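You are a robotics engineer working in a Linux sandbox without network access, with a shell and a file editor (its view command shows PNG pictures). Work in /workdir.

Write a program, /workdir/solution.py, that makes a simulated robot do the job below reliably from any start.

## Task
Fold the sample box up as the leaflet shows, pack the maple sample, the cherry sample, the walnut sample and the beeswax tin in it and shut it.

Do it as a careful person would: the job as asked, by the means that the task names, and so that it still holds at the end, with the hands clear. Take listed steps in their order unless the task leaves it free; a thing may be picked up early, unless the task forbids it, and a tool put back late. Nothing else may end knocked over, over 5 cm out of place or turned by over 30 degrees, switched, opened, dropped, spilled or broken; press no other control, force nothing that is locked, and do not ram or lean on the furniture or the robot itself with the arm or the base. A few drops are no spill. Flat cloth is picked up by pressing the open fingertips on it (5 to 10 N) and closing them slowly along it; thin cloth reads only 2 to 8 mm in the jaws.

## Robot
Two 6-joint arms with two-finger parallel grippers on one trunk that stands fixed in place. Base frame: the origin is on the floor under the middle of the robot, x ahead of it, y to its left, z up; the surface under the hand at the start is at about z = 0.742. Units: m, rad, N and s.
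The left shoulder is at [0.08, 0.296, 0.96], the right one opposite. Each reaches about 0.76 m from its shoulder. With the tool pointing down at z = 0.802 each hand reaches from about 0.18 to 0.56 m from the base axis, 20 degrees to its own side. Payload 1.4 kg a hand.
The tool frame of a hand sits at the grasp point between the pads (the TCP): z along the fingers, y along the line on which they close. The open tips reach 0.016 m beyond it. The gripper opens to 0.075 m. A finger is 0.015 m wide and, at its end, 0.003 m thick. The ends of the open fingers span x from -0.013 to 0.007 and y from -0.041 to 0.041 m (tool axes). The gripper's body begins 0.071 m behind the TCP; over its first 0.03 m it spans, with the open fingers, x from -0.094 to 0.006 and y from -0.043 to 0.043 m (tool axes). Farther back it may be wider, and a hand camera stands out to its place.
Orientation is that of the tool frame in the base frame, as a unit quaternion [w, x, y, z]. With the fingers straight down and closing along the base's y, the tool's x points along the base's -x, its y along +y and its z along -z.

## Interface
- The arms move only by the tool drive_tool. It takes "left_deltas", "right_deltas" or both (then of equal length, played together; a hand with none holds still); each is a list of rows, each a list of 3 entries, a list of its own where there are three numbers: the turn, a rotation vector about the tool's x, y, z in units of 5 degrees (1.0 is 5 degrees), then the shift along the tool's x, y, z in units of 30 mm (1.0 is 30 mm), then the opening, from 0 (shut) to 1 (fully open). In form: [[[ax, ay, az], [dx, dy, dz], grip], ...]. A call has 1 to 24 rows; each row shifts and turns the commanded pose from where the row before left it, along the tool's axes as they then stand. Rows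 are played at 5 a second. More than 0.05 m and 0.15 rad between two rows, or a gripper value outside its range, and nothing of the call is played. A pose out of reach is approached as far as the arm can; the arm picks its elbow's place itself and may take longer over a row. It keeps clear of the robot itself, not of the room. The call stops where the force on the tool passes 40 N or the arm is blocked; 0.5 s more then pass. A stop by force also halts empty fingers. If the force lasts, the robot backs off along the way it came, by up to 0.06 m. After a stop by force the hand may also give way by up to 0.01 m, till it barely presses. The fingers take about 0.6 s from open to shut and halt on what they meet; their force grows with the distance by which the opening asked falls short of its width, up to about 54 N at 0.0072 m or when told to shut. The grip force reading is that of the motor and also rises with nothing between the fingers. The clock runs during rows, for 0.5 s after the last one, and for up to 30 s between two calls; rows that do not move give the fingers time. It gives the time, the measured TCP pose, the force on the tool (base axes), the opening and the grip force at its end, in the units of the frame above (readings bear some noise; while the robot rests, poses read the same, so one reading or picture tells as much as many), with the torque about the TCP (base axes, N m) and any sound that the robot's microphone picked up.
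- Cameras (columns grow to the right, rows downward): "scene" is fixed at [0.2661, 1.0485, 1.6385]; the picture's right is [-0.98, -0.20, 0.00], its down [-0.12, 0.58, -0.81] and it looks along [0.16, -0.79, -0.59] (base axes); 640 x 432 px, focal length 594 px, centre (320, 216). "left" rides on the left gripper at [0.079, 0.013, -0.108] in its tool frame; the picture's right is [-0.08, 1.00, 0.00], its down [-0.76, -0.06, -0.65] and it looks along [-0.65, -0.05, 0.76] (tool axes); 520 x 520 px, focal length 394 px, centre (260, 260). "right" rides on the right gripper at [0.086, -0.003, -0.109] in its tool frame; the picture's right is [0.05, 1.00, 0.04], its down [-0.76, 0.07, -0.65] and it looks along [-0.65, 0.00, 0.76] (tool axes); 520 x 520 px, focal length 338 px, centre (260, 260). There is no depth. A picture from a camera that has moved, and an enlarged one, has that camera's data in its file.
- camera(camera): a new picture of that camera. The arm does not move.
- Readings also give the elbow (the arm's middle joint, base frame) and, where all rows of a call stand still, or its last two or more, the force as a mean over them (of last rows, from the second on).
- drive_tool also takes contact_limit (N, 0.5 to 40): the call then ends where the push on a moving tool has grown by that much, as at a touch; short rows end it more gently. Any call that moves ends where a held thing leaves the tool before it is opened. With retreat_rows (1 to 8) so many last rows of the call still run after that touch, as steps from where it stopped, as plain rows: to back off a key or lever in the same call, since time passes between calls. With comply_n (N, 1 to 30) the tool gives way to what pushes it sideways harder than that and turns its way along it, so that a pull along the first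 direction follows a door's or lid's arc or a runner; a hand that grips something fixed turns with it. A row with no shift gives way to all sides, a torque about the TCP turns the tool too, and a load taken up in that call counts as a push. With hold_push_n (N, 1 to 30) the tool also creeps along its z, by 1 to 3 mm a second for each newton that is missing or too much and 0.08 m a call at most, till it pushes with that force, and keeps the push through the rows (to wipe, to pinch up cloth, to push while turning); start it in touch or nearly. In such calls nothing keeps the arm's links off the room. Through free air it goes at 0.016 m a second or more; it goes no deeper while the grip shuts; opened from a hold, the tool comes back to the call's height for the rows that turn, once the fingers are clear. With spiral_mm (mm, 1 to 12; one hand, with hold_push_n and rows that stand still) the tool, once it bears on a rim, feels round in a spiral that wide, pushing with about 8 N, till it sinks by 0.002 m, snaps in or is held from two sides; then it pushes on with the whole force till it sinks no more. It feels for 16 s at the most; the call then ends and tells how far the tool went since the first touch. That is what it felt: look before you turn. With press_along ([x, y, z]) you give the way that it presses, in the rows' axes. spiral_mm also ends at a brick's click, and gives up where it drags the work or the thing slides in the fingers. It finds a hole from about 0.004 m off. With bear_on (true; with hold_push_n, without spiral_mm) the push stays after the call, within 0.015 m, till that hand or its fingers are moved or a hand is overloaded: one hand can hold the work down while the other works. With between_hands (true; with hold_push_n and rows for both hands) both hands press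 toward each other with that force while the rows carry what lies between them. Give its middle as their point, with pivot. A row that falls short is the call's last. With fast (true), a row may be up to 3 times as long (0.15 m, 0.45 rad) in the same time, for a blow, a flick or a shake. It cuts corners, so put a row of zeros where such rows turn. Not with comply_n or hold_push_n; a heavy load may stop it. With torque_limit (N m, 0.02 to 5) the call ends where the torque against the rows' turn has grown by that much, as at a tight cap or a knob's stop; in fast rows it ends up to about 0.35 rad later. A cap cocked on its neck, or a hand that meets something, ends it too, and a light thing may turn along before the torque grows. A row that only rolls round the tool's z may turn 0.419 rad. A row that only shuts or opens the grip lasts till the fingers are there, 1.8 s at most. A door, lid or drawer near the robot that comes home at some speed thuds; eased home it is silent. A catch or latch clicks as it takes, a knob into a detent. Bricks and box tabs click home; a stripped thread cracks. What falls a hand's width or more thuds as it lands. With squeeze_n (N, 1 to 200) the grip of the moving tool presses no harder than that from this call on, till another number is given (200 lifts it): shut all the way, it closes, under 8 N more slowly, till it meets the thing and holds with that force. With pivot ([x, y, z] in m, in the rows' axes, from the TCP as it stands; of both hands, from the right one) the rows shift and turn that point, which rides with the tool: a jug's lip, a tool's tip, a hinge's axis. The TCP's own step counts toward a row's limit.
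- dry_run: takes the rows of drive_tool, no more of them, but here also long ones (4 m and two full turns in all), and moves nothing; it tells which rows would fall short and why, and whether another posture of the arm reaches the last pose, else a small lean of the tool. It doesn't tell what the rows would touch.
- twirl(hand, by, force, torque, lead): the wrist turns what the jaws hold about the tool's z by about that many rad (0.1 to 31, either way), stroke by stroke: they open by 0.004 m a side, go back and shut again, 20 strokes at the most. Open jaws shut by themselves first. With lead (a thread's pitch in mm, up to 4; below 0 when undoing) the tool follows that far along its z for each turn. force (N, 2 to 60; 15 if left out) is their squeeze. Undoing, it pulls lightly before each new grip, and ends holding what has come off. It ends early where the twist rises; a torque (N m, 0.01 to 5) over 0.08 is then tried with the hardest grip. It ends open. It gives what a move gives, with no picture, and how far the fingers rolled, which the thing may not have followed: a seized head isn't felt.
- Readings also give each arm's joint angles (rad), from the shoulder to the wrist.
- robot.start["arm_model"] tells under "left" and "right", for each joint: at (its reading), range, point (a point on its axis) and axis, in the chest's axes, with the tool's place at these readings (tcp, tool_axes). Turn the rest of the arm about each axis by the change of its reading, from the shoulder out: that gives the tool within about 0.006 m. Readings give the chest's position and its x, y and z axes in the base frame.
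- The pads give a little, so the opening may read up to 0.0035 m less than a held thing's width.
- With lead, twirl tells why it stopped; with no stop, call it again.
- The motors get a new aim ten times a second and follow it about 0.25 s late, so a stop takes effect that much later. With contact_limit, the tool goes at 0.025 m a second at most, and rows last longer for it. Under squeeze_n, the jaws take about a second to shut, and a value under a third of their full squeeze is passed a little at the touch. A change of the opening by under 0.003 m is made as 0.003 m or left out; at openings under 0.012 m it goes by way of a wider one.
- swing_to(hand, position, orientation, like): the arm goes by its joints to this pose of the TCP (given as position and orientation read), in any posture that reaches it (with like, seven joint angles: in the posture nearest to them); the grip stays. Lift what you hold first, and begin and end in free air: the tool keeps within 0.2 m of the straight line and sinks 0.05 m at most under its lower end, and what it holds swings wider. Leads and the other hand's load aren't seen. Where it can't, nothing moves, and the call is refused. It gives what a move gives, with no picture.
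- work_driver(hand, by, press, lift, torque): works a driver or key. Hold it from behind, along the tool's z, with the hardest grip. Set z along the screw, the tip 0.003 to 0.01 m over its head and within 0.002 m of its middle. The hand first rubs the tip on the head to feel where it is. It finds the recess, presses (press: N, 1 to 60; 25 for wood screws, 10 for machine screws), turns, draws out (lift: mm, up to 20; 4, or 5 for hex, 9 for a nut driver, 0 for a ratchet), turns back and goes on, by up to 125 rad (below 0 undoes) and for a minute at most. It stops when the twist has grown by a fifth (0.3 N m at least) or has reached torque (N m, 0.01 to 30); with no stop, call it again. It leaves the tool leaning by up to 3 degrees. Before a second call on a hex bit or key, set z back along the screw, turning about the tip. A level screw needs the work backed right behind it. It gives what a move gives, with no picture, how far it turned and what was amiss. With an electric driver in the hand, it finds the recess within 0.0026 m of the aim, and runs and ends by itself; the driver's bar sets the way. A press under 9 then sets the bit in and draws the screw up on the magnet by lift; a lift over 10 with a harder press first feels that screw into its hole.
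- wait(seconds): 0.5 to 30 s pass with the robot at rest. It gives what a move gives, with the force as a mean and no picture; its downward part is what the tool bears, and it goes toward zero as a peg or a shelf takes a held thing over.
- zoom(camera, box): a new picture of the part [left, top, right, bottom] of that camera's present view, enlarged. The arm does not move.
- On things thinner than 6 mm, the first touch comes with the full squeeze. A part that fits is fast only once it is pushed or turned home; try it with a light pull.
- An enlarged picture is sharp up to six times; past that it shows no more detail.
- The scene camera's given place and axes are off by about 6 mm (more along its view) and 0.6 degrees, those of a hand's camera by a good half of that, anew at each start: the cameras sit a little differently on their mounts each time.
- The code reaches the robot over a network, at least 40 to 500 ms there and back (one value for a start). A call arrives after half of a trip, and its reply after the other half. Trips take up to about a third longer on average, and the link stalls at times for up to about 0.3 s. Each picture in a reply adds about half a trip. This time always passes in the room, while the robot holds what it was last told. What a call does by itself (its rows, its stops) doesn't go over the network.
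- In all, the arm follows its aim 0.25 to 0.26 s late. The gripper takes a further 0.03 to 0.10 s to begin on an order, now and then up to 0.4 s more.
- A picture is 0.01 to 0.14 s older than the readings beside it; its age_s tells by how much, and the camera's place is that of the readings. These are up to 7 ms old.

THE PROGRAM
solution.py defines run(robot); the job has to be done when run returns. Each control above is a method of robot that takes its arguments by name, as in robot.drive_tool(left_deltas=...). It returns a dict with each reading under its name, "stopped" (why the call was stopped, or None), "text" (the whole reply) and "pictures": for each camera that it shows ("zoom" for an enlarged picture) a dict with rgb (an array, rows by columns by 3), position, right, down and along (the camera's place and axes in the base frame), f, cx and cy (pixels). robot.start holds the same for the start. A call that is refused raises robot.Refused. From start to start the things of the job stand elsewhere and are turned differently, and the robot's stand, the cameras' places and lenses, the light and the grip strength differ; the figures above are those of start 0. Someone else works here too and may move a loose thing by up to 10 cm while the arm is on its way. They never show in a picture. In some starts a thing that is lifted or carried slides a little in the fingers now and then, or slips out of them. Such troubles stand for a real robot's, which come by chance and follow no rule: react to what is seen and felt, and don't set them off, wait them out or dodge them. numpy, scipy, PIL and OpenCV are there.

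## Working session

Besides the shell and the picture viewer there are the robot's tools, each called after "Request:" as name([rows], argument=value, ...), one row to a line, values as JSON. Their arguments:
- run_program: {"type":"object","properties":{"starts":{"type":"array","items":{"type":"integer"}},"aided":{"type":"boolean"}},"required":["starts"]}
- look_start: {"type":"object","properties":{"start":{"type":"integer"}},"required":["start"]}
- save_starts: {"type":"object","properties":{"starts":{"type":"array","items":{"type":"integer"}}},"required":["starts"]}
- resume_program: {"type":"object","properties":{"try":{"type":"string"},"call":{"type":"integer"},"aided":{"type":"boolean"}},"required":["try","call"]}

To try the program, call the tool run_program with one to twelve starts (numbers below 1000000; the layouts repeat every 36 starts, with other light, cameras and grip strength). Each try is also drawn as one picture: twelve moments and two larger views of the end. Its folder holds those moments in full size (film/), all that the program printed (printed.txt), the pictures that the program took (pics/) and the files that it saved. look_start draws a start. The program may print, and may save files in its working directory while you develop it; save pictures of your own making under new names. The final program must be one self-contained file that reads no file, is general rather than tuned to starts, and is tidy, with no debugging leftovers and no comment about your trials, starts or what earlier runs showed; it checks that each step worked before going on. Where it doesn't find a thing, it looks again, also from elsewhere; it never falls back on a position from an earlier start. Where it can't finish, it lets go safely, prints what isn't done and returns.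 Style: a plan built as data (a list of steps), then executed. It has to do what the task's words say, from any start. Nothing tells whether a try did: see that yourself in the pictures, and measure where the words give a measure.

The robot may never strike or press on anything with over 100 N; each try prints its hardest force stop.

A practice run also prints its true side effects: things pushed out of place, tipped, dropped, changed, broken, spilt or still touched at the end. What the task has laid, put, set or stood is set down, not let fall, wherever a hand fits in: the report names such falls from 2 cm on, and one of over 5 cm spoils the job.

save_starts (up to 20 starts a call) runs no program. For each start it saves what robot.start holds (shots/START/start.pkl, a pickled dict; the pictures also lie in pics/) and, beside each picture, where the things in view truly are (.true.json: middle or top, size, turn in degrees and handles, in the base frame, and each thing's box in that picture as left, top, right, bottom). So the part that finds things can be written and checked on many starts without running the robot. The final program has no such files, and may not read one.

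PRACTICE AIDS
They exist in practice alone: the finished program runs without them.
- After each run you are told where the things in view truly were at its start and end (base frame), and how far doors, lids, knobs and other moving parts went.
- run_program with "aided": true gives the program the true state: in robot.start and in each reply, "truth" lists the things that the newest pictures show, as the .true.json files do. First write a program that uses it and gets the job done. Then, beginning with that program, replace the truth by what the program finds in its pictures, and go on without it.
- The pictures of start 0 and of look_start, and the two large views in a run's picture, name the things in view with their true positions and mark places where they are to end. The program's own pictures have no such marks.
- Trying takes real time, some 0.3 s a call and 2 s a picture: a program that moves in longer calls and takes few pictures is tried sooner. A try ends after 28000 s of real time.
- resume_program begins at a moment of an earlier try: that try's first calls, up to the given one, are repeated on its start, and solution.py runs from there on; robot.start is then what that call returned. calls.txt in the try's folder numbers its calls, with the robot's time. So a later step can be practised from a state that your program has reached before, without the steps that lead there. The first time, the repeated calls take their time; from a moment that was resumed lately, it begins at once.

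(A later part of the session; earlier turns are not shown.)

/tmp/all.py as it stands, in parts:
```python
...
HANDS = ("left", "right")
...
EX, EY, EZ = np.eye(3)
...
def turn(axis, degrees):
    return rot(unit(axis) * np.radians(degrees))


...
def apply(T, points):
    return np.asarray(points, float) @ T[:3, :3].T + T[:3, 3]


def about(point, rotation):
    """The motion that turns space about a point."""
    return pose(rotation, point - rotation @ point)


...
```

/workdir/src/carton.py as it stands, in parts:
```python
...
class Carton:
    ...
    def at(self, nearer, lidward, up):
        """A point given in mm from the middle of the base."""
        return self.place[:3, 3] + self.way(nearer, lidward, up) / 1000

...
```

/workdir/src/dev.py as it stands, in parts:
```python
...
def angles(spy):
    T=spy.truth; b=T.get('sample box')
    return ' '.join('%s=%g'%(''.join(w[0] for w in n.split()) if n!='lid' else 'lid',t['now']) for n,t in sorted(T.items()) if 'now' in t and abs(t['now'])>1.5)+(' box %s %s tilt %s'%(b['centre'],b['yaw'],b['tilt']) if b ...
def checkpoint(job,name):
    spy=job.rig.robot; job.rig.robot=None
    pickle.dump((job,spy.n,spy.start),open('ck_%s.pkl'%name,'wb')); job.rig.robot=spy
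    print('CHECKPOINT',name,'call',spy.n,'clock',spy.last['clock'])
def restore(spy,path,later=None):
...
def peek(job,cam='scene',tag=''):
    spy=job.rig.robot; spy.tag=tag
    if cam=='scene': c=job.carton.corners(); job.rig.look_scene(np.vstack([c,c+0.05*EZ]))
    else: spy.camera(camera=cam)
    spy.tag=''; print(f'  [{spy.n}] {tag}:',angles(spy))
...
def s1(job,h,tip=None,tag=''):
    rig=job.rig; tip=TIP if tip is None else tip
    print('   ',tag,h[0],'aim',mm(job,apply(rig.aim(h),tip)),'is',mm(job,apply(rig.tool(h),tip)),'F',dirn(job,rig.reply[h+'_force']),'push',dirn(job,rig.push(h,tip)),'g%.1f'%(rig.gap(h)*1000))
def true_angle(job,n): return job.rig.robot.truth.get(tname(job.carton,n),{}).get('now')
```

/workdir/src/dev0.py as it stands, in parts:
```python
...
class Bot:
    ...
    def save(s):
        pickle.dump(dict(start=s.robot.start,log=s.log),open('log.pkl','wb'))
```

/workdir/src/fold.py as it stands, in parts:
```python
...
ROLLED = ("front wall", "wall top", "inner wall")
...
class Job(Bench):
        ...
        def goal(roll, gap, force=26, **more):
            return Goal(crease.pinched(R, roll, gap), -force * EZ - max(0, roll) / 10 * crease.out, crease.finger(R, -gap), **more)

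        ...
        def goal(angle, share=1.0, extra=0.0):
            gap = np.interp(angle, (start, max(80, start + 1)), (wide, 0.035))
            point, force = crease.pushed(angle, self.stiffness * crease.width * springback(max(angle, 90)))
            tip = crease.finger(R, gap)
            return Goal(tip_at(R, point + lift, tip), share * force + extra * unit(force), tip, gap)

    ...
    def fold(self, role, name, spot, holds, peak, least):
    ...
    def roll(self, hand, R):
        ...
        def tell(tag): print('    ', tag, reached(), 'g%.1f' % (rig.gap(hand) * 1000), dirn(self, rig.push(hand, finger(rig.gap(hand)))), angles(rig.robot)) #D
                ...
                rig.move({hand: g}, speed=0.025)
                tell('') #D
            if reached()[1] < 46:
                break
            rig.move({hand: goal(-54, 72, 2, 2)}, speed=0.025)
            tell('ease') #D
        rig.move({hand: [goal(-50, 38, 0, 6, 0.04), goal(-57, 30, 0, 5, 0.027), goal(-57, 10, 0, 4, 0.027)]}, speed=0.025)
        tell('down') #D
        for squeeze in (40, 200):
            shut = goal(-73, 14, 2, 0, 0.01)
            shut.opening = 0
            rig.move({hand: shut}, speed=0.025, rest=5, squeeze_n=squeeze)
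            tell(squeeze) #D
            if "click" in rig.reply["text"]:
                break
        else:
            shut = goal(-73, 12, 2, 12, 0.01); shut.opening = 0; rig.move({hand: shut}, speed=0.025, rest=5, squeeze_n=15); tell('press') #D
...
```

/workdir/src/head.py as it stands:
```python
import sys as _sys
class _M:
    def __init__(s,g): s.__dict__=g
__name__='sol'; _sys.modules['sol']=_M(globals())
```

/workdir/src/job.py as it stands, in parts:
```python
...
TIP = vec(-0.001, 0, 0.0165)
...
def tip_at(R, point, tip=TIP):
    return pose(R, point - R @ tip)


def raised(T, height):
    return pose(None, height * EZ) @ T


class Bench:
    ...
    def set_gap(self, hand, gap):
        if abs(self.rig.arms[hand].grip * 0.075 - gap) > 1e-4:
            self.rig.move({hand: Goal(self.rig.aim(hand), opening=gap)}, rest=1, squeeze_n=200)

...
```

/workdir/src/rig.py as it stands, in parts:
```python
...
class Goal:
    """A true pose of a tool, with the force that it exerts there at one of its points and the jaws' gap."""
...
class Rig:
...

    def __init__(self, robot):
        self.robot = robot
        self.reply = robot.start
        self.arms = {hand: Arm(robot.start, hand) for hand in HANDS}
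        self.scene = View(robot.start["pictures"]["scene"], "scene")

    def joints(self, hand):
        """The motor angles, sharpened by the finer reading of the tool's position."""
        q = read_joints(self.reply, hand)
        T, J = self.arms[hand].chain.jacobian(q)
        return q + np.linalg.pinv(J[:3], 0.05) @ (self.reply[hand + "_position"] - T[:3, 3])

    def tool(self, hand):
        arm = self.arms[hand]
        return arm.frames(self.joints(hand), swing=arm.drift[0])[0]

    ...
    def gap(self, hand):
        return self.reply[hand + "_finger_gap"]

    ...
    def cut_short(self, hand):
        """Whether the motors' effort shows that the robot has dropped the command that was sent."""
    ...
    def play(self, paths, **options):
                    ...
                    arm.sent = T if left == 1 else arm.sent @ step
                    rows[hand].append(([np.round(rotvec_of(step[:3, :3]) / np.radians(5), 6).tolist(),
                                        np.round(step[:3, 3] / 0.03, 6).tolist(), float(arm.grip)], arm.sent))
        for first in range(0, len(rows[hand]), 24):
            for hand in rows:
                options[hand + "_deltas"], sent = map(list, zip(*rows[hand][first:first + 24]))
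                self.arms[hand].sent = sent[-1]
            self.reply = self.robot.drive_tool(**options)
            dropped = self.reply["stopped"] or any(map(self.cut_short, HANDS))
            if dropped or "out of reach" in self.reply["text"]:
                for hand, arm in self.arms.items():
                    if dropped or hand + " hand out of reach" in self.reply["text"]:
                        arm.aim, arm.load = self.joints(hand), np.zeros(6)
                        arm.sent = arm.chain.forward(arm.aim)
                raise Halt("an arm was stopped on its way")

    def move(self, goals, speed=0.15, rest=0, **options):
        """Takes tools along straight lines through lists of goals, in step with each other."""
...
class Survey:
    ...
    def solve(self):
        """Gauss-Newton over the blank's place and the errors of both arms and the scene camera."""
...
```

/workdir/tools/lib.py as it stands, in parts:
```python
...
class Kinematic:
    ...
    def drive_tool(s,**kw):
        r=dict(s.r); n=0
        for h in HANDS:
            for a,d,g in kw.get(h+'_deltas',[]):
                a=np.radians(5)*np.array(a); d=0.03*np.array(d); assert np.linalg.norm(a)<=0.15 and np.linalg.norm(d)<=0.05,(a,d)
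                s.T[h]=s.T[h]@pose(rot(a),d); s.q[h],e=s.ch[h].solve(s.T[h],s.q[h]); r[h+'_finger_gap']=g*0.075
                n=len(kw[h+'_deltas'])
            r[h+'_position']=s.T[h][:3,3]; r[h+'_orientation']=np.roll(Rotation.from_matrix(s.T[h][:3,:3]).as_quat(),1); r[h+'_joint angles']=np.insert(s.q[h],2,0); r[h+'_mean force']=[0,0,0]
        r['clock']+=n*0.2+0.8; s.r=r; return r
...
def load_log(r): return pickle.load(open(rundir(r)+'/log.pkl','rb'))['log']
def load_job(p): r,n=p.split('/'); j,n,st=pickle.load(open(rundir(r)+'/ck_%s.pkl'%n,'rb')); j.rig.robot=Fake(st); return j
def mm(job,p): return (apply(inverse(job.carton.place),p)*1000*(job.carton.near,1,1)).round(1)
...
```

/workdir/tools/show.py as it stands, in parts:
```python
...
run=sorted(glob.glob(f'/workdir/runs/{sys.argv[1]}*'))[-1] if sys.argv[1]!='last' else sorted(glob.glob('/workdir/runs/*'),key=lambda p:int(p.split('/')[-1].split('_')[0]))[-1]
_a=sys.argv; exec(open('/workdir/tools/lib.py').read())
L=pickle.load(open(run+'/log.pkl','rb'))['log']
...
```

Request:
resume_program(try="053_start12", call=295, aided=true)

```text
start 12: the program ran to its end; ended at 778 s after 12 calls; force stops 0; side effects: sample box is still touched; picture: runs/056_start12/film.png
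truly, at the start (base frame, m): sample box middle [0.47, 0.077, 0.736], turned -169.0 degrees; maple sample middle [0.347, 0.424, 0.743], turned 20.0 degrees; sample box inside top [0.47, 0.075, 0.737], turned -169.0 degrees; cherry sample middle [0.718, 0.369, 0.743], turned -112.0 degrees; walnut sample middle [0.46, 0.465, 0.743], turned 63.0 degrees; beeswax tin middle [0.41, -0.308, 0.743], turned -160.0 degrees; sample box right front ear middle [0.33, 0.159, 0.736], turned to -0.0 degrees (shut 90.0, open 0.0); sample box right back ear middle [0.37, -0.051, 0.736], turned to 0.0 degrees (shut 90.0, open 0.0); sample box right side middle [0.35, 0.054, 0.736], turned to 0.0 degrees (shut 90.0, open 0.0); sample box inner wall middle [0.439, 0.238, 0.736], turned to -0.0 degrees (shut 90.0, open 0.0); sample box wall top middle [0.444, 0.21, 0.736], turned to -0.0 degrees (shut 90.0, open 0.0); sample box front wall middle [0.45, 0.182, 0.736], turned to -0.0 degrees (shut 90.0, open 0.0); sample box right lid wing middle [0.4, -0.153, 0.736], turned to 0.0 degrees (shut 90.0, open 0.0); sample box back wall middle [0.49, -0.029, 0.736], turned to -0.0 degrees (shut 90.0, open 0.0); sample box lid middle [0.509, -0.129, 0.736], turned to 0.0 degrees (shut 90.0, open 0.0); sample box left front ear middle [0.57, 0.205, 0.736], turned to -0.0 degrees (shut 90.0, open 0.0)
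truly, at the end (base frame, m): sample box middle [0.398, 0.074, 0.736], turned -178.0 degrees; maple sample middle [0.347, 0.424, 0.743], turned 20.0 degrees; sample box inside top [0.399, 0.072, 0.737], turned -178.0 degrees; cherry sample middle [0.718, 0.369, 0.743], turned -112.0 degrees; walnut sample middle [0.46, 0.465, 0.743], turned 63.0 degrees; beeswax tin middle [0.41, -0.308, 0.743], turned -160.0 degrees; sample box back wall middle [0.403, -0.033, 0.736], turned to 0.0 degrees (shut 90.0, open 0.0); sample box wall top middle [0.395, 0.152, 0.788], turned to 69.5 degrees (shut 90.0, open 0.0); sample box inner wall middle [0.396, 0.148, 0.764], turned to 108.9 degrees (shut 90.0, open 0.0); sample box front wall middle [0.395, 0.155, 0.761], turned to 89.8 degrees (shut 90.0, open 0.0); sample box right front ear middle [0.328, 0.15, 0.761], turned to 89.6 degrees (shut 90.0, open 0.0); sample box left front ear middle [0.463, 0.155, 0.761], turned to 89.6 degrees (shut 90.0, open 0.0); sample box right side middle [0.302, 0.07, 0.761], turned to 90.0 degrees (shut 90.0, open 0.0); sample box right back ear middle [0.289, -0.032, 0.761], turned to -36.0 degrees (shut 90.0, open 0.0); sample box left side middle [0.495, 0.078, 0.761], turned to 90.0 degrees (shut 90.0, open 0.0); sample box left back ear middle [0.517, -0.022, 0.761], turned to -39.8 degrees (shut 90.0, open 0.0)
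truly, parts that move: sample box right front ear turns from 90 (shut) to 0 (open) degrees: -0 at the start, -0 to 89.6 on the way, 89.6 at the end; sample box right back ear turns from 90 (shut) to 0 (open) degrees: 0 at the start, -36 to 0 on the way, -36 at the end; sample box right side turns from 90 (shut) to 0 (open) degrees: 0 at the start, 0 to 91.6 on the way, 90 at the end; sample box inner wall turns from 90 (shut) to 0 (open) degrees: -0 at the start, -1.3 to 109.6 on the way, 108.9 at the end; sample box wall top turns from 90 (shut) to 0 (open) degrees: -0 at the start, -0 to 97.2 on the way, 69.5 at the end; sample box front wall turns from 90 (shut) to 0 (open) degrees: -0 at the start, -0 to 90 on the way, 89.8 at the end; sample box right lid wing turns from 90 (shut) to 0 (open) degrees: 0 at the start, 0 to 0 on the way, 0 at the end; sample box back wall turns from 90 (shut) to 0 (open) degrees: -0 at the start, -0 to 0.4 on the way, 0 at the end
=89.6 rs=90 wt=69.5 box [0.398, 0.074, 0.736] -178.0 tilt 0
CHECKPOINT rolled call 307 clock 777.2
```

```bash
cd /workdir && ./out 70 230 | sed 's/box \[.*//; s/[lr]be=[-0-9.]* //g'
```

```text
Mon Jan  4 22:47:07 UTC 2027
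/workdir/runs/056_start12
     up [-53.7  74.7] g60.3 [-0.5  1.7 -1.7] fw=73.9 iw=9.5 lfe=87 ls=84 rfe=87.3 rs=85.3 wt=68 
      [-45.7  65.3] g64.2 [-0.4  1.  -3.4] fw=78.8 iw=10.1 lfe=88.4 ls=84.4 rfe=88 rs=85.3 wt=75.8 
      [-41.3  52.6] g64.2 [ 0.   0.2 -3. ] fw=81.1 iw=11.5 lfe=89.2 ls=88.2 rfe=89.2 rs=88.2 wt=87.7 
      [-42.   43.9] g64.2 [-0.4  0.9 -8. ] fw=81.9 iw=21.9 lfe=89.1 ls=89.9 rfe=89.1 rs=89.9 wt=88.5 
     down [-55.2  13.6] g27.1 [-0.3  0.7 -6. ] fw=88.7 iw=58.7 lfe=89.5 ls=90 rfe=89.5 rs=90 wt=97.2 
     40 [-65.9  15.3] g12.3 [0.1 1.  0.3] fw=89.7 iw=103.8 lfe=89.6 ls=90 rfe=89.6 rs=90 wt=70.3 
     200 [-69.9  14.3] g8.4 [0.5 1.4 0.8] fw=90 iw=109.6 lfe=89.6 ls=90 rfe=89.6 rs=90 wt=70.6 
     press [-70.7  13.5] g8.8 [ -0.1   2.  -12.7] fw=89.9 iw=108.9 lfe=89.6 ls=90 rfe=89.6 rs=90 wt=71.2 
  [307] done: fw=89.8 iw=108.9 lfe=89.6 ls=90 rfe=89.6 rs=90 wt=69.5 
CHECKPOINT rolled call 307 clock 777.2
```

```bash
cd /workdir && tail -6 runs/056_start12/calls.txt; cat > exp/a5.py <<'E'
def main(spy):
    job=restore(spy,'053/pried','056:304'); c=job.carton; rig=job.rig; hand='left'
    T=rig.tool(hand); s1(job,hand)
    def A(): return [true_angle(job,n) for n in ROLLED]
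    for f in (15,28):
        rig.move({hand: Goal(T, -f * EZ)}, rest=3)
        s1(job, hand,None,str(A()))
    ax=c.place[:3,:3]@c.panels['front wall'].axis
    for roll in (4,8,12,0):
        rig.move({hand: Goal(about(apply(T,TIP),turn(ax,roll))@T, -20 * EZ)}, rest=3)
        s1(job, hand,None,str(A()))
    for sq in (25,15):
        rig.move({hand: Goal(T, -30 * EZ)}, rest=5, squeeze_n=sq)
        s1(job, hand,None,str(A()))
    rig.move({hand: [Goal(rig.tool(hand), opening=0.035, rows=4), Goal(raised(T, 0.055))]}, speed=0.06, squeeze_n=200); print(A())
    job.set_gap(hand,0)
    P=tip_at(job.R,c.at(0,-75,54))
    for f in (0,10,20,30,0):
        rig.move({hand: Goal(P, -f * EZ,TIP)}, rest=3); s1(job, hand,None,str(A()))
    rig.move({hand:Goal(raised(P,0.05))})
    peek(job, hand, 'done')
E
./mk a5
```

```text
302 766.9 s drive_tool
303 769.2 s drive_tool
304 771.3 s drive_tool
305 774.0 s drive_tool
306 777.2 s drive_tool
307 777.6 s camera
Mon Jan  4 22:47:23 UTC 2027
```

Request:
resume_program(try="056_start12", call=304, aided=true)

```text
start 12: the program ran to its end; ended at 809 s after 17 calls; force stops 0; side effects: sample box is still touched; picture: runs/057_start12/film.png
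truly, at the start (base frame, m): sample box middle [0.47, 0.077, 0.736], turned -169.0 degrees; maple sample middle [0.347, 0.424, 0.743], turned 20.0 degrees; sample box inside top [0.47, 0.075, 0.737], turned -169.0 degrees; cherry sample middle [0.718, 0.369, 0.743], turned -112.0 degrees; walnut sample middle [0.46, 0.465, 0.743], turned 63.0 degrees; beeswax tin middle [0.41, -0.308, 0.743], turned -160.0 degrees; sample box right front ear middle [0.33, 0.159, 0.736], turned to -0.0 degrees (shut 90.0, open 0.0); sample box right back ear middle [0.37, -0.051, 0.736], turned to 0.0 degrees (shut 90.0, open 0.0); sample box right side middle [0.35, 0.054, 0.736], turned to 0.0 degrees (shut 90.0, open 0.0); sample box inner wall middle [0.439, 0.238, 0.736], turned to -0.0 degrees (shut 90.0, open 0.0); sample box wall top middle [0.444, 0.21, 0.736], turned to -0.0 degrees (shut 90.0, open 0.0); sample box front wall middle [0.45, 0.182, 0.736], turned to -0.0 degrees (shut 90.0, open 0.0); sample box right lid wing middle [0.4, -0.153, 0.736], turned to 0.0 degrees (shut 90.0, open 0.0); sample box back wall middle [0.49, -0.029, 0.736], turned to -0.0 degrees (shut 90.0, open 0.0); sample box lid middle [0.509, -0.129, 0.736], turned to 0.0 degrees (shut 90.0, open 0.0); sample box left front ear middle [0.57, 0.205, 0.736], turned to -0.0 degrees (shut 90.0, open 0.0)
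truly, at the end (base frame, m): sample box middle [0.399, 0.074, 0.736], turned -178.0 degrees; maple sample middle [0.347, 0.424, 0.743], turned 20.0 degrees; sample box inside top [0.399, 0.072, 0.737], turned -178.0 degrees; cherry sample middle [0.718, 0.369, 0.743], turned -112.0 degrees; walnut sample middle [0.46, 0.465, 0.743], turned 63.0 degrees; beeswax tin middle [0.41, -0.308, 0.743], turned -160.0 degrees; sample box back wall middle [0.403, -0.034, 0.736], turned to 0.0 degrees (shut 90.0, open 0.0); sample box wall top middle [0.396, 0.152, 0.787], turned to 92.7 degrees (shut 90.0, open 0.0); sample box inner wall middle [0.396, 0.148, 0.761], turned to 86.5 degrees (shut 90.0, open 0.0); sample box front wall middle [0.395, 0.155, 0.761], turned to 89.5 degrees (shut 90.0, open 0.0); sample box right side middle [0.302, 0.07, 0.761], turned to 90.1 degrees (shut 90.0, open 0.0); sample box right back ear middle [0.29, -0.032, 0.761], turned to -36.0 degrees (shut 90.0, open 0.0); sample box left side middle [0.495, 0.077, 0.761], turned to 90.2 degrees (shut 90.0, open 0.0); sample box left back ear middle [0.517, -0.022, 0.761], turned to -39.8 degrees (shut 90.0, open 0.0); sample box lid middle [0.407, -0.136, 0.736], turned to -0.0 degrees (shut 90.0, open 0.0); sample box right lid wing middle [0.296, -0.143, 0.736], turned to 0.2 degrees (shut 90.0, open 0.0)
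truly, parts that move: sample box right front ear turns from 90 (shut) to 0 (open) degrees: -0 at the start, -0 to 90 on the way, 89.6 at the end; sample box right back ear turns from 90 (shut) to 0 (open) degrees: 0 at the start, -36 to 0 on the way, -36 at the end; sample box right side turns from 90 (shut) to 0 (open) degrees: 0 at the start, 0 to 91.6 on the way, 90.1 at the end; sample box inner wall turns from 90 (shut) to 0 (open) degrees: -0 at the start, -1.3 to 109.6 on the way, 86.5 at the end; sample box wall top turns from 90 (shut) to 0 (open) degrees: -0 at the start, -0 to 97.2 on the way, 92.7 at the end; sample box front wall turns from 90 (shut) to 0 (open) degrees: -0 at the start, -0 to 90.5 on the way, 89.5 at the end; sample box right lid wing turns from 90 (shut) to 0 (open) degrees: 0 at the start, 0 to 0.2 on the way, 0.2 at the end; sample box back wall turns from 90 (shut) to 0 (open) degrees: -0 at the start, -0 to 0.4 on the way, 0 at the end
be=-39.8 lfe=89.6 ls=90.2 rbe=-36 rfe=89.6 rs=90.1 wt=92.7 box [0.399, 0.074, 0.736] -178.0 tilt 0
```

```bash
cd /workdir && ./out 70 230 | sed 's/box \[.*//; s/[lr]be=[-0-9.]* //g'
```

```text
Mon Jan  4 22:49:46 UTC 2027
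/workdir/runs/057_start12
     l aim [  0.  -78.   15.7] is [ -1.8 -74.1  15.9] F [-0.6 -1.3 -2.8] push [0.4 1.3 0.8] g8.4
    [90.0, 70.9, 109.2] l aim [ -1.8 -74.1  16. ] is [ -1.2 -76.1  15.2] F [-0.  -1.4 12.1] push [ -0.3   0.3 -14.9] g8.4
    [90.0, 71.1, 109.1] l aim [ -1.8 -74.1  15.9] is [  2.2 -78.6  13.3] F [ 0.5 -1.  25.8] push [ -0.3   0.1 -27.4] g8.4
    [90.5, 73.8, 106.4] l aim [ -1.8 -74.1  15.9] is [ -1.  -77.4  14.5] F [ 3.3 -6.5 20. ] push [ -0.5  -0.2 -19.1] g9.0
    [90.5, 78.6, 101.8] l aim [ -1.8 -74.1  15.9] is [ -1.  -77.8  14.4] F [  4.  -10.4  21.7] push [ -0.4  -0.6 -18.2] g10.3
   [309] heard: click, click
    [90.5, 82.4, 98.1] l aim [ -1.8 -74.1  15.9] is [ -0.8 -78.1  14. ] F [  4.8 -11.4  20.5] push [ -0.5  -0.8 -17.3] g12.5
    [90.0, 82.3, 98.3] l aim [ -1.8 -74.1  15.9] is [ -1.1 -76.9  13.3] F [ 0.4  0.1 16.4] push [  0.1   0.5 -18.7] g8.6
    [90.1, 82.3, 98.2] l aim [ -1.8 -74.1  15.9] is [  2.5 -79.1  11. ] F [ 0.2 -0.5 25.2] push [  0.3   0.1 -27.6] g8.8
    [90.1, 82.9, 97.6] l aim [ -1.8 -74.1  15.9] is [  3.2 -79.3   2.9] F [-2.1  1.3 19.8] push [  1.8  -0.2 -21.9] g9.2
[89.5, 82.2, 96.9]
    [89.5, 82.2, 96.9] l aim [ -0. -75.  54.] is [ -0.4 -73.2  57.4] F [0.2 0.6 1. ] push [-0.6  0.3 -2.2] g0.0
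    [89.5, 82.2, 96.9] l aim [ -0. -75.  54.] is [  1.8 -74.6  54.2] F [ 1.  -0.3 10.5] push [ -0.4   0.3 -10.9] g0.0
    [90.5, 87.1, 92.0] l aim [ -0. -75.  54.] is [  2.6 -75.   53. ] F [ 1.3 -0.2 20.7] push [ -0.1   0.2 -20.2] g0.0
    [90.5, 92.7, 86.5] l aim [ -0. -75.  54.] is [  7.6 -76.8  47.4] F [-0.2 -0.8 26.9] push [  0.8  -0.2 -27.5] g0.0
    [89.5, 92.7, 86.5] l aim [ -0. -75.  54.] is [  0.8 -74.   54. ] F [ 0.9 -1.8  1.9] push [-0.2  0.3 -0.4] g0.0
  [321] done: fw=89.5 iw=86.5 lfe=89.6 ls=90.2 rfe=89.6 rs=90.1 wt=92.7 
```

```bash
cd /workdir
python3 - <<'E'
import json
T={}
for c in ['scene','left','right']:
    d=json.load(open(f'/workdir/shots/12/pics/000_{c}.true.json'))
    print({k:v for k,v in d.items() if k!='things'})
    for t in d['things']: T[t['name']]=t
for n,t in T.items():
    if 'lid' in n or n in('sample box','sample box inside') or 'sample box' not in n: print(n,{k:v for k,v in t.items() if k not in('name','box')})
E
ls pics tools /tmp/*.png
```

```text
{'time_s': 0.0}
{'time_s': 0.0}
{'time_s': 0.0}
sample box {'centre': [0.47, 0.077, 0.736], 'size': [0.193, 0.163, 0.003], 'yaw': -169.0, 'tilt': 0, 'foot_top_z': [0.734, 0.737]}
maple sample {'centre': [0.347, 0.424, 0.743], 'size': [0.096, 0.038, 0.018], 'yaw': 20.0, 'tilt': 0, 'foot_top_z': [0.734, 0.752]}
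sample box inside {'top': [0.47, 0.075, 0.737], 'size': [0.166, 0.126], 'yaw': -169.0}
cherry sample {'centre': [0.718, 0.369, 0.743], 'size': [0.096, 0.038, 0.018], 'yaw': -112.0, 'tilt': 0, 'foot_top_z': [0.734, 0.752]}
walnut sample {'centre': [0.46, 0.465, 0.743], 'size': [0.096, 0.038, 0.018], 'yaw': 63.0, 'tilt': 0, 'foot_top_z': [0.734, 0.752]}
beeswax tin {'centre': [0.41, -0.308, 0.743], 'size': [0.049, 0.049, 0.018], 'yaw': -160.0, 'tilt': 0, 'foot_top_z': [0.734, 0.752]}
sample box right lid wing {'centre': [0.4, -0.153, 0.736], 'handles': [[0.388, -0.168, 0.736]], 'moves': 'turns', 'axis': [-0.19, 0.98, 0.0], 'pivot': [0.419, -0.146, 0.736], 'now': 0.0, 'shut_open': [90.0, 0.0]}
sample box lid {'centre': [0.509, -0.129, 0.736], 'moves': 'turns', 'axis': [-0.98, -0.19, 0.0], 'pivot': [0.495, -0.054, 0.736], 'now': 0.0, 'shut_open': [90.0, 0.0]}
/tmp/m.png
/tmp/m0.png
/tmp/m1.png
/tmp/m2.png

pics:

tools:
calfit.py
dry.py
edges.pkl
edges.py
lib.py
mont.py
show.py
```

```bash
cd /workdir && ls runs | head -12; ls runs/001*/pics runs/002*/pics runs/003*/pics runs/004*/pics 2>/dev/null | grep -v json | head -50; df -h /workdir | tail -1
```

```text
003_start2
004_start2
005_start2
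006_start2
007_start2
008_start2
009_start2
010_start2
011_start2
012_start2
013_start2
014_start2
runs/003_start2/pics:
000_left.png
000_right.png
000_scene.png
001_zoom.png
002_zoom.png
003_zoom.png
004_zoom.png
005_zoom.png
006_zoom.png
007_zoom.png
008_zoom.png
009_zoom.png
010_zoom.png
011_zoom.png
012_zoom.png
014_zoom.png
015_zoom.png
016_zoom.png

runs/004_start2/pics:
000_left.png
000_right.png
000_scene.png
044_left.png
/dev/vda        252G   13G   69G  16% /
```

```bash
cd /workdir && python3 - <<'E'
from PIL import Image
import glob
fs=sorted(glob.glob('runs/003_start2/pics/0*_zoom.png'))
ims=[Image.open(f).convert('RGB') for f in fs]
print([i.size for i in ims])
W=330
M=Image.new('RGB',(W*5,W*3))
for k,i in enumerate(ims):
    i.thumbnail((W,W)); M.paste(i,((k%5)*W,(k//5)*W))
M.save('/tmp/m.png')
E
```

```text
[(640, 432), (640, 432), (640, 432), (640, 432), (640, 432), (640, 432), (640, 432), (640, 432), (640, 432), (640, 432), (640, 432), (640, 432), (640, 432), (640, 432), (640, 432)]
```

View /tmp/m.png

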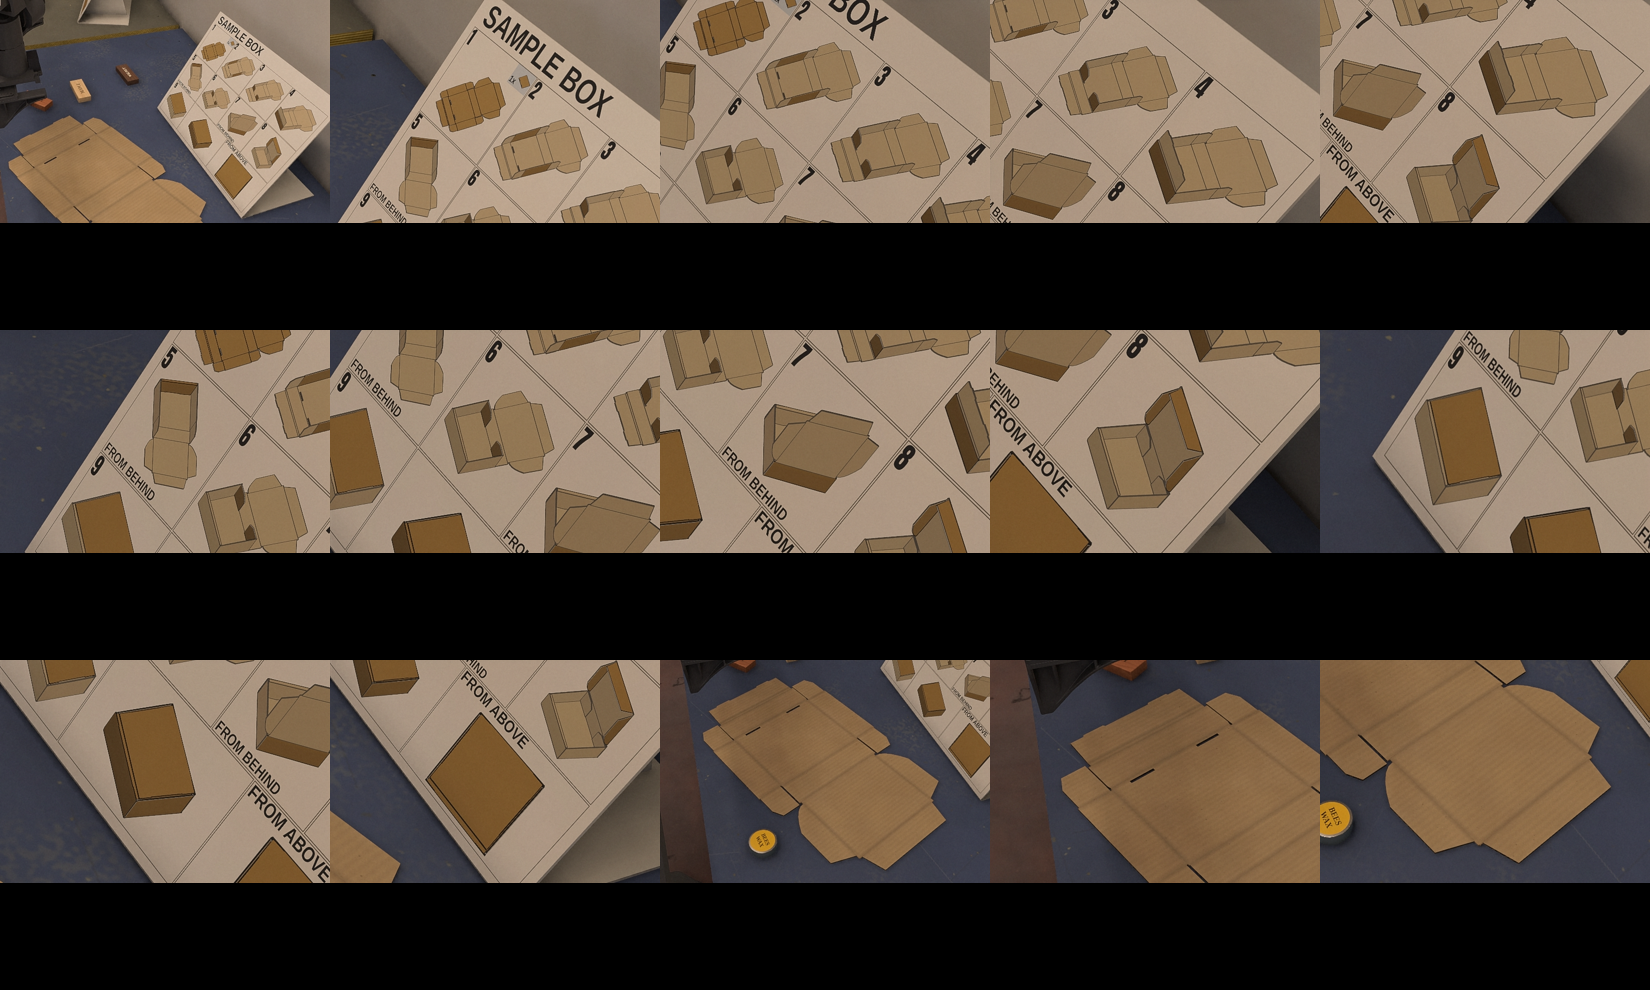

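```bash
cd /workdir && python3 - <<'E'
p='src/fold.py'; s=open(p).read()
a=s.index('        for squeeze in (40, 200):')
s=s[:a]+'''        rig.clicks = 0
        shut = goal(-73, 14, 2, 0, 0.01)
        shut.opening = 0
        rig.move({hand: shut}, speed=0.025, rest=5, squeeze_n=40)
        rig.move({hand: shut}, rest=3, squeeze_n=200)
        tell('shut') #D
        T = rig.tool(hand)
        tilted = about(apply(T, TIP), turn(np.cross(EZ, inward), 9)) @ T
        rig.move({hand: [Goal(T, -18 * EZ), Goal(tilted, -18 * EZ, rows=5), Goal(T, rows=5), Goal(T, opening=0.035, rows=3),
                         Goal(raised(T, 0.055))]}, speed=0.06)
        self.set_gap(hand, 0)
        top = tip_at(R, carton.at(0, -75, 54))
        rig.move({hand: [Goal(top), Goal(top, -27 * EZ, TIP), Goal(top, -27 * EZ, TIP, rows=2), Goal(top), Goal(raised(top, 0.05))]}, speed=0.06)
        tell('locked %d' % rig.clicks) #D
'''
open(p,'w').write(s)
p='src/rig.py'; s=open(p).read()
s=s.replace('''            dropped = self.reply["stopped"]''','''            self.clicks += self.reply["text"].count("click")
            dropped = self.reply["stopped"]''')
s=s.replace('''    def __init__(self, robot):
        self.robot = robot
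''','''    clicks = 0

    def __init__(self, robot):
        self.robot = robot
''')
open(p,'w').write(s)
E
cat > exp/a5.py <<'E'
def main(spy):
    job=restore(spy,'053/pried','057:321'); c=job.carton; rig=job.rig
    c.angles.update({n:90 for n in c.angles if n in ROLLED or 'side' in n or 'front ear' in n})
    def attempt(f,*a):
        try: f(*a)
        except Failure as e: print('FAILED',e)
    attempt(job.fold,'lid','near wing',(0,235),[(0,160),(-40,160),(-70,150)],177,70); checkpoint(job,'nw')
    attempt(job.fold,'lid','far wing',(0,235),[(0,160),(40,160),(60,150)],177,70); checkpoint(job,'fw')
    attempt(job.fold,'lid','flap',(0,300),[(0,200),(40,200),(30,175)],177,70); checkpoint(job,'flap')
E
./mk a5
```

```text
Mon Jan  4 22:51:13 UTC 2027
```

Request:
resume_program(try="057_start12", call=321, aided=true)

```text
start 12: the program ran to its end; ended at 1159 s after 109 calls; force stops 0; side effects: sample box lid is still touched; picture: runs/058_start12/film.png
truly, at the start (base frame, m): sample box middle [0.47, 0.077, 0.736], turned -169.0 degrees; maple sample middle [0.347, 0.424, 0.743], turned 20.0 degrees; sample box inside top [0.47, 0.075, 0.737], turned -169.0 degrees; cherry sample middle [0.718, 0.369, 0.743], turned -112.0 degrees; walnut sample middle [0.46, 0.465, 0.743], turned 63.0 degrees; beeswax tin middle [0.41, -0.308, 0.743], turned -160.0 degrees; sample box right front ear middle [0.33, 0.159, 0.736], turned to -0.0 degrees (shut 90.0, open 0.0); sample box right back ear middle [0.37, -0.051, 0.736], turned to 0.0 degrees (shut 90.0, open 0.0); sample box right side middle [0.35, 0.054, 0.736], turned to 0.0 degrees (shut 90.0, open 0.0); sample box inner wall middle [0.439, 0.238, 0.736], turned to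 -0.0 degrees (shut 90.0, open 0.0); sample box wall top middle [0.444, 0.21, 0.736], turned to -0.0 degrees (shut 90.0, open 0.0); sample box front wall middle [0.45, 0.182, 0.736], turned to -0.0 degrees (shut 90.0, open 0.0); sample box right lid wing middle [0.4, -0.153, 0.736], turned to 0.0 degrees (shut 90.0, open 0.0); sample box back wall middle [0.49, -0.029, 0.736], turned to -0.0 degrees (shut 90.0, open 0.0); sample box lid middle [0.509, -0.129, 0.736], turned to 0.0 degrees (shut 90.0, open 0.0); sample box left front ear middle [0.57, 0.205, 0.736], turned to -0.0 degrees (shut 90.0, open 0.0)
truly, at the end (base frame, m): sample box middle [0.4, 0.068, 0.736], turned -177.0 degrees; maple sample middle [0.347, 0.424, 0.743], turned 20.0 degrees; sample box inside top [0.4, 0.066, 0.737], turned -177.0 degrees; cherry sample middle [0.718, 0.369, 0.743], turned -112.0 degrees; walnut sample middle [0.46, 0.465, 0.743], turned 63.0 degrees; beeswax tin middle [0.41, -0.308, 0.743], turned -160.0 degrees; sample box back wall middle [0.406, -0.04, 0.736], turned to -0.1 degrees (shut 90.0, open 0.0); sample box lid middle [0.411, -0.141, 0.736], turned to 0.1 degrees (shut 90.0, open 0.0); sample box right lid wing middle [0.323, -0.149, 0.755], turned to 99.8 degrees (shut 90.0, open 0.0); sample box lid flap middle [0.415, -0.214, 0.757], turned to 99.6 degrees (shut 90.0, open 0.0); sample box right back ear middle [0.292, -0.04, 0.761], turned to -35.9 degrees (shut 90.0, open 0.0); sample box left lid wing middle [0.523, -0.139, 0.738], turned to 6.4 degrees (shut 90.0, open 0.0); sample box left back ear middle [0.52, -0.026, 0.761], turned to -40.1 degrees (shut 90.0, open 0.0); sample box right side middle [0.303, 0.062, 0.761], turned to 90.1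 degrees (shut 90.0, open 0.0); sample box left side middle [0.496, 0.073, 0.761], turned to 90.1 degrees (shut 90.0, open 0.0); sample box inner wall middle [0.396, 0.142, 0.761], turned to 86.6 degrees (shut 90.0, open 0.0)
truly, parts that move: sample box right front ear turns from 90 (shut) to 0 (open) degrees: -0 at the start, -0 to 90 on the way, 89.6 at the end; sample box right back ear turns from 90 (shut) to 0 (open) degrees: 0 at the start, -36 to 0 on the way, -35.9 at the end; sample box right side turns from 90 (shut) to 0 (open) degrees: 0 at the start, 0 to 90.2 on the way, 90.1 at the end; sample box inner wall turns from 90 (shut) to 0 (open) degrees: -0 at the start, -0 to 109.6 on the way, 86.6 at the end; sample box wall top turns from 90 (shut) to 0 (open) degrees: -0 at the start, -0 to 92.7 on the way, 92.6 at the end; sample box front wall turns from 90 (shut) to 0 (open) degrees: -0 at the start, -0 to 90.5 on the way, 89.5 at the end; sample box right lid wing turns from 90 (shut) to 0 (open) degrees: 0 at the start, 0 to 172 on the way, 99.8 at the end; sample box back wall turns from 90 (shut) to 0 (open) degrees: -0 at the start, -0.1 to -0 on the way, -0.1 at the end
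66/99] fit 477/695 moved [-0.  1.] 0.0 err [2. 0. 0.] tilt 0
CHECKPOINT flap call 430 clock 1157.9
```

```bash
cd /workdir && ./out 90 200 | sed 's/box \[.*//; s/[lr]be=[-0-9.]* //g'
```

```text
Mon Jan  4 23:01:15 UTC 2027
/workdir/runs/058_start12
   choose right cost 5 z [ -0.  -17.4 -98.5] q [ 32.  11. 130.  34.  81. -60.] min q3 84
   choose left cost 62 z [-13.9  48.  -86.6] q [32. 64. 59. 37. 70. 39.] min q3 56
  [328] watch wt=89(92.7)[36/86] iw=90(86.5)[7/29] fit 299/460 moved [ 0. -2.] 0.4 err [ 3. -1.  0.] tilt 0
    down r aim [ 82.  235.    2.4] is [ 88.3 238.3  -1.7] F [-1.4 -1.1 19.7] push [  0.8   0.2 -23.2] g61.8
     pry 0.0486 [ 83.9 235.7  -1.5] 0.0425 0.1 [49.5]
  [338] watch wt=88(92.7)[36/86] iw=90(86.5)[7/29] nwing=21(22.1)[43/44] fit 359/541 moved [ 0. -0.] 0.0 err [ 4. -2.  0.] tilt 0
    60 r aim [115.1 235.   23.4] is [116.7 236.1  21.3] F [ 4.4  0.3 -2.8] push [-3.8  0.   2.7] g43.8
     70 is 68 r 31 ff [-3.7 -0.   0.7] push [-3.8 -0.4  1.1] 62.8
     78 is 77 r 30 ff [-3.8 -0.   0.7] push [-3.8 -0.2  0.6] 71.8
     87 is 91 r 30 ff [-4.  -0.   0.2] push [-3.6 -0.4 -0.7] 86.3
     101 is 116 r 32 ff [-5.9 -0.  -1.2] push [-4.9 -0.7 -1.2] 108.3
     126 is 133 r 33 ff [-4.4 -0.  -3.2] push [-3.6 -0.4 -2.7] 128.0
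     143 is 151 r 33 ff [-3.8 -0.  -5.1] push [-2.8 -0.3 -3.6] 146.4
     161 is 167 r 33 ff [-2.4 -0.  -6.8] push [-1.5 -0.2 -4.8] 163.9
     r aim [ 63.1 235.    3.9] is [ 59.7 236.    4.2] F [ 3.1 -0.5 22.5] push [ -1.1  -0.3 -22.1] g35.4
  [349] peak: iw=86.5 ls=90.2 rlw=172 rs=90.1 wt=92.6 
  [353] watch wt=88(92.6)[36/86] iw=90(86.5)[7/30] nwing=98(99.8)[50/51] fit 378/562 moved [-1. -1.] 0.7 err [ 4. -2.  0.] tilt 0
CHECKPOINT nw call 353 clock 903.8
   choose right cost 8 z [   0.    0. -100.] q [12. 54. 63. 63. 90. 99.] min q3 62
   choose left cost 61 z [-28.   41.4 -86.6] q [ 45.  38. 110.   5.  85.  83.] min q3 109
  [360] watch iw=90(86.6)[7/29] fit 375/547 moved [-1.  1.] 0.0 err [ 3. -1.  0.] tilt 0
    down r aim [-82.  235.    1.5] is [-81.8 238.9  -3.2] F [ 3.4  1.2 25.6] push [  0.5   0.  -24.4] g61.8
   [365] stopped in row 4 (right hand): the arm was blocked (hand on something outside); the commanded pose is now the measured one
     pry slipped
FAILED an arm was stopped on its way
CHECKPOINT fw call 367 clock 966.4
   choose right cost 5 z [   0.    0. -100.] q [10. 37. 93. 50. 90.  7.] min q3 75
   choose left cost 66 z [-37.1  52.5 -76.6] q [ 44.  43. 111. -10.  84.  84.] min q3 110
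  [372] watch fwing=1(6.3)[36/45] fit 457/656 moved [ 2. -4.] -0.0 err [ 2. -0.  0.] tilt 0
    down r aim [  0.  275.5   1.5] is [ -0.7 278.3  -1.8] F [-0.6 -2.7 25.3] push [ -0.   -0.3 -24.8] g62.0
     pry 0.057 [ -1.3 272.6  -2.4] 0.0491 0.0 [0.5]
  [382] watch flap=-2(0.5)[70/79] fit 469/666 moved [-0.  0.] 0.0 err [2. 0. 0.] tilt 0
    down r aim [  0.  275.5   1.5] is [  0.4 278.   -2.1] F [ 2.2 -0.  25.2] push [  0.   -0.2 -24.7] g61.2
     pry 0.055 [ -0.3 273.5  -2.3] 0.0466 0.0 [0.1]
  [391] watch flap=-1(0.1)[70/77] fit 476/666 moved [ 0. -0.] -0.0 err [ 2. -0.  0.] tilt 0
    down r aim [  0.  275.5   1.5] is [  0.5 277.3  -2.3] F [-2.5 -2.5 24. ] push [ -0.1  -0.1 -24.4] g61.6
     pry 0.0572 [ -1.5 272.   -2.2] 0.0502 0.0 [0.1]
  [400] watch flap=-1(0.1)[70/77] fit 475/666 moved [-0.  0.] 0.0 err [ 2. -0.  0.] tilt 0
    down r aim [  0.  275.5   1.5] is [  1.6 278.1  -2.9] F [-3.1 -1.2 24.8] push [  0.   -0.1 -24.3] g60.3
     pry 0.0506 [ -1.6 277.4  -2.4] 0.0425 0.1 [9.8]
  [409] watch flap=8(9.8)[70/75] fit 474/655 moved [0. 1.] 0.0 err [2. 0. 0.] tilt 0
    down r aim [  0.  275.5   1.5] is [  0.7 278.   -2.3] F [-2.6 -2.4 24.8] push [ -0.1  -0.2 -24.7] g61.6
     pry 0.0515 [ -1.4 274.7  -2.3] 0.0447 0.0 [59.9]
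  [418] watch flap=28(28.2)[69/79] fit 468/664 moved [ 0. -0.] 0.0 err [ 2. -0.  0.] tilt 0
    60 r aim [  0.  308.2  22.1] is [  0.1 304.4  21.7] F [ 3.9  4.4 -0.3] push [-0.5 -4.2  0.4] g43.6
     70 is 75 r 28 ff [-0.  -4.7  0.8] push [-0.4 -3.9  0.6] 71.7
     85 is 89 r 26 ff [-0.  -4.2  0.4] push [-0.4 -3.4  0.8] 86.8
     99 is 116 r 28 ff [-0.  -6.6 -1.1] push [-0.4 -4.9 -0.1] 111.1
     126 is 146 r 31 ff [-0.  -6.  -4.4] push [-0.1 -4.3 -1.8] 143.2
     r aim [ -0.  257.1   3. ] is [  0.2 255.2   2.1] F [ 1.8  1.6 25.3] push [ -0.2  -1.  -24.6] g35.2
  [426] peak: iw=86.6 llw=6.4 ls=90.1 lf=172 rlw=99.8 rs=90.1 
  [430] watch flap=99(99.6)[66/99] fit 477/695 moved [-0.  1.] 0.0 err [2. 0. 0.] tilt 0
CHECKPOINT flap call 430 clock 1157.9
```

```bash
cd /workdir && python3 - <<'E'
import sys; exec(open('tools/lib.py').read())
L=load_log('058'); job=load_job('058/nw'); rig=job.rig
for e in L:
    if e['kind']=='move' and 362<=e['n']<=367:
        rig.reply=e['r']
        for h in HANDS:
            arm=rig.arms[h]; arm.sent=e['sent'][h]; q=rig.joints(h)
            lag=arm.chain.solve(arm.sent, q)[0] - q
            print(e['n'],h,np.degrees(q).round(),'lag',np.degrees(lag).round(1),'mm',((arm.sent[:3,3]-rig.reply[h+'_position'])*1000).round(),rig.cut_short(h), rig.reply[h+'_force'], mm(job,apply(rig.tool(h),TIP)), rig.gap(h))
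        print(e['r']['clock'], e['r']['text'].split('\n')[0][:150])
E
grep -h "blocked" runs/*/printed.txt | cut -c1-150 | head
```

```text
362 left [ 46.  44. 111.   1.  87.  83.] lag [-0.3  7.6  4.9 13.7  5.8 -2.5] mm [-78. 106. -78.] False [-1.0, 2.7, 24.6] [ 63.9 141.1  -8.9] 0.0
362 right [12. 63. 63. 57. 90. 99.] lag [ 0.3  8.1  2.7 -4.4  6.5  0.8] mm [-30. -24. -78.] False [-3.3, -1.4, 25.6] [-112.2  238.4   -4.7] 0.0618
946.2 clock: 946.2
363 left [ 46.  44. 111.   1.  87.  83.] lag [-0.3  7.5  4.9 13.7  5.8 -2.5] mm [-78. 106. -78.] False [-2.5, 1.6, 23.6] [ 63.8 141.1  -8.9] 0.0
363 right [12. 62. 64. 57. 90. 99.] lag [ 0.2  7.4  3.6 -4.8  6.6  0.9] mm [-30. -25. -76.] False [0.0, -0.5, 23.3] [-107.5  237.1   -4.6] 0.0517
954.2 clock: 954.2
364 left [ 46.  44. 111.   1.  87.  83.] lag [-0.3  7.6  4.9 13.7  5.8 -2.5] mm [-78. 107. -78.] False [0.3, 1.4, 24.1] [ 64.  141.2  -8.8] 0.0
364 right [ 15.  39. 121. -10.  96. 100.] lag [ 0.6  7.1  6.7 21.8  2.3 -3.8] mm [-171.  -48.  -88.] False [7.0, 2.5, 20.3] [-94.3 238.9   2.4] 0.044
960.1 clock: 960.1
365 left [ 46.  43. 110.  -1.  85.  84.] lag [-0.3  8.1  5.3 16.3  7.5 -3.3] mm [-85. 120. -90.] True [1.3, -1.1, -0.3] [ 58.  156.    4.6] 0.0
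365 right [ 16.  39. 128. -29.  98. 101.] lag [ 0.5  7.2  6.4 31.6  0.9 -6. ] mm [-204.  -57. -112.] True [-8.9, -4.4, 13.6] [-107.9  235.2   17.6] 0.0453
962.3 clock: 962.3
366 left [ 46.  43. 110.   0.  86.  84.] lag [ 0.  -0.   0.1 -1.3 -0.7  0.1] mm [ 1. -4.  3.] False [0.8, -0.4, 1.8] [ 59.  151.3   1.5] 0.0
366 right [ 16.  38. 128. -28.  99. 101.] lag [ 0.2  0.6  0.5 -0.5 -0.1  0.1] mm [-4.  1. -6.] False [-1.5, -0.9, 1.1] [-111.4  235.6   23.9] 0.062
963.6 clock: 963.6
367 left [ 46.  43. 110.   0.  86.  84.] lag [ 0.   0.   0.  -1.3 -0.7  0.1] mm [ 1. -5.  3.] False [0.0, 0.5, 1.2] [ 59.1 151.2   1.5] 0.0
367 right [12. 58. 59. 69. 91. 99.] lag [-0.5 -3.8  4.  -5.3 -1.1 -0.1] mm [11.  1. 14.] True [-4.2, -0.1, -0.4] [-100.3  238.    52. ] 0.0623
966.4 clock: 966.4
   [365] stopped in row 4 (right hand): the arm was blocked (hand on something outside); the commanded pose is now the measured one
```

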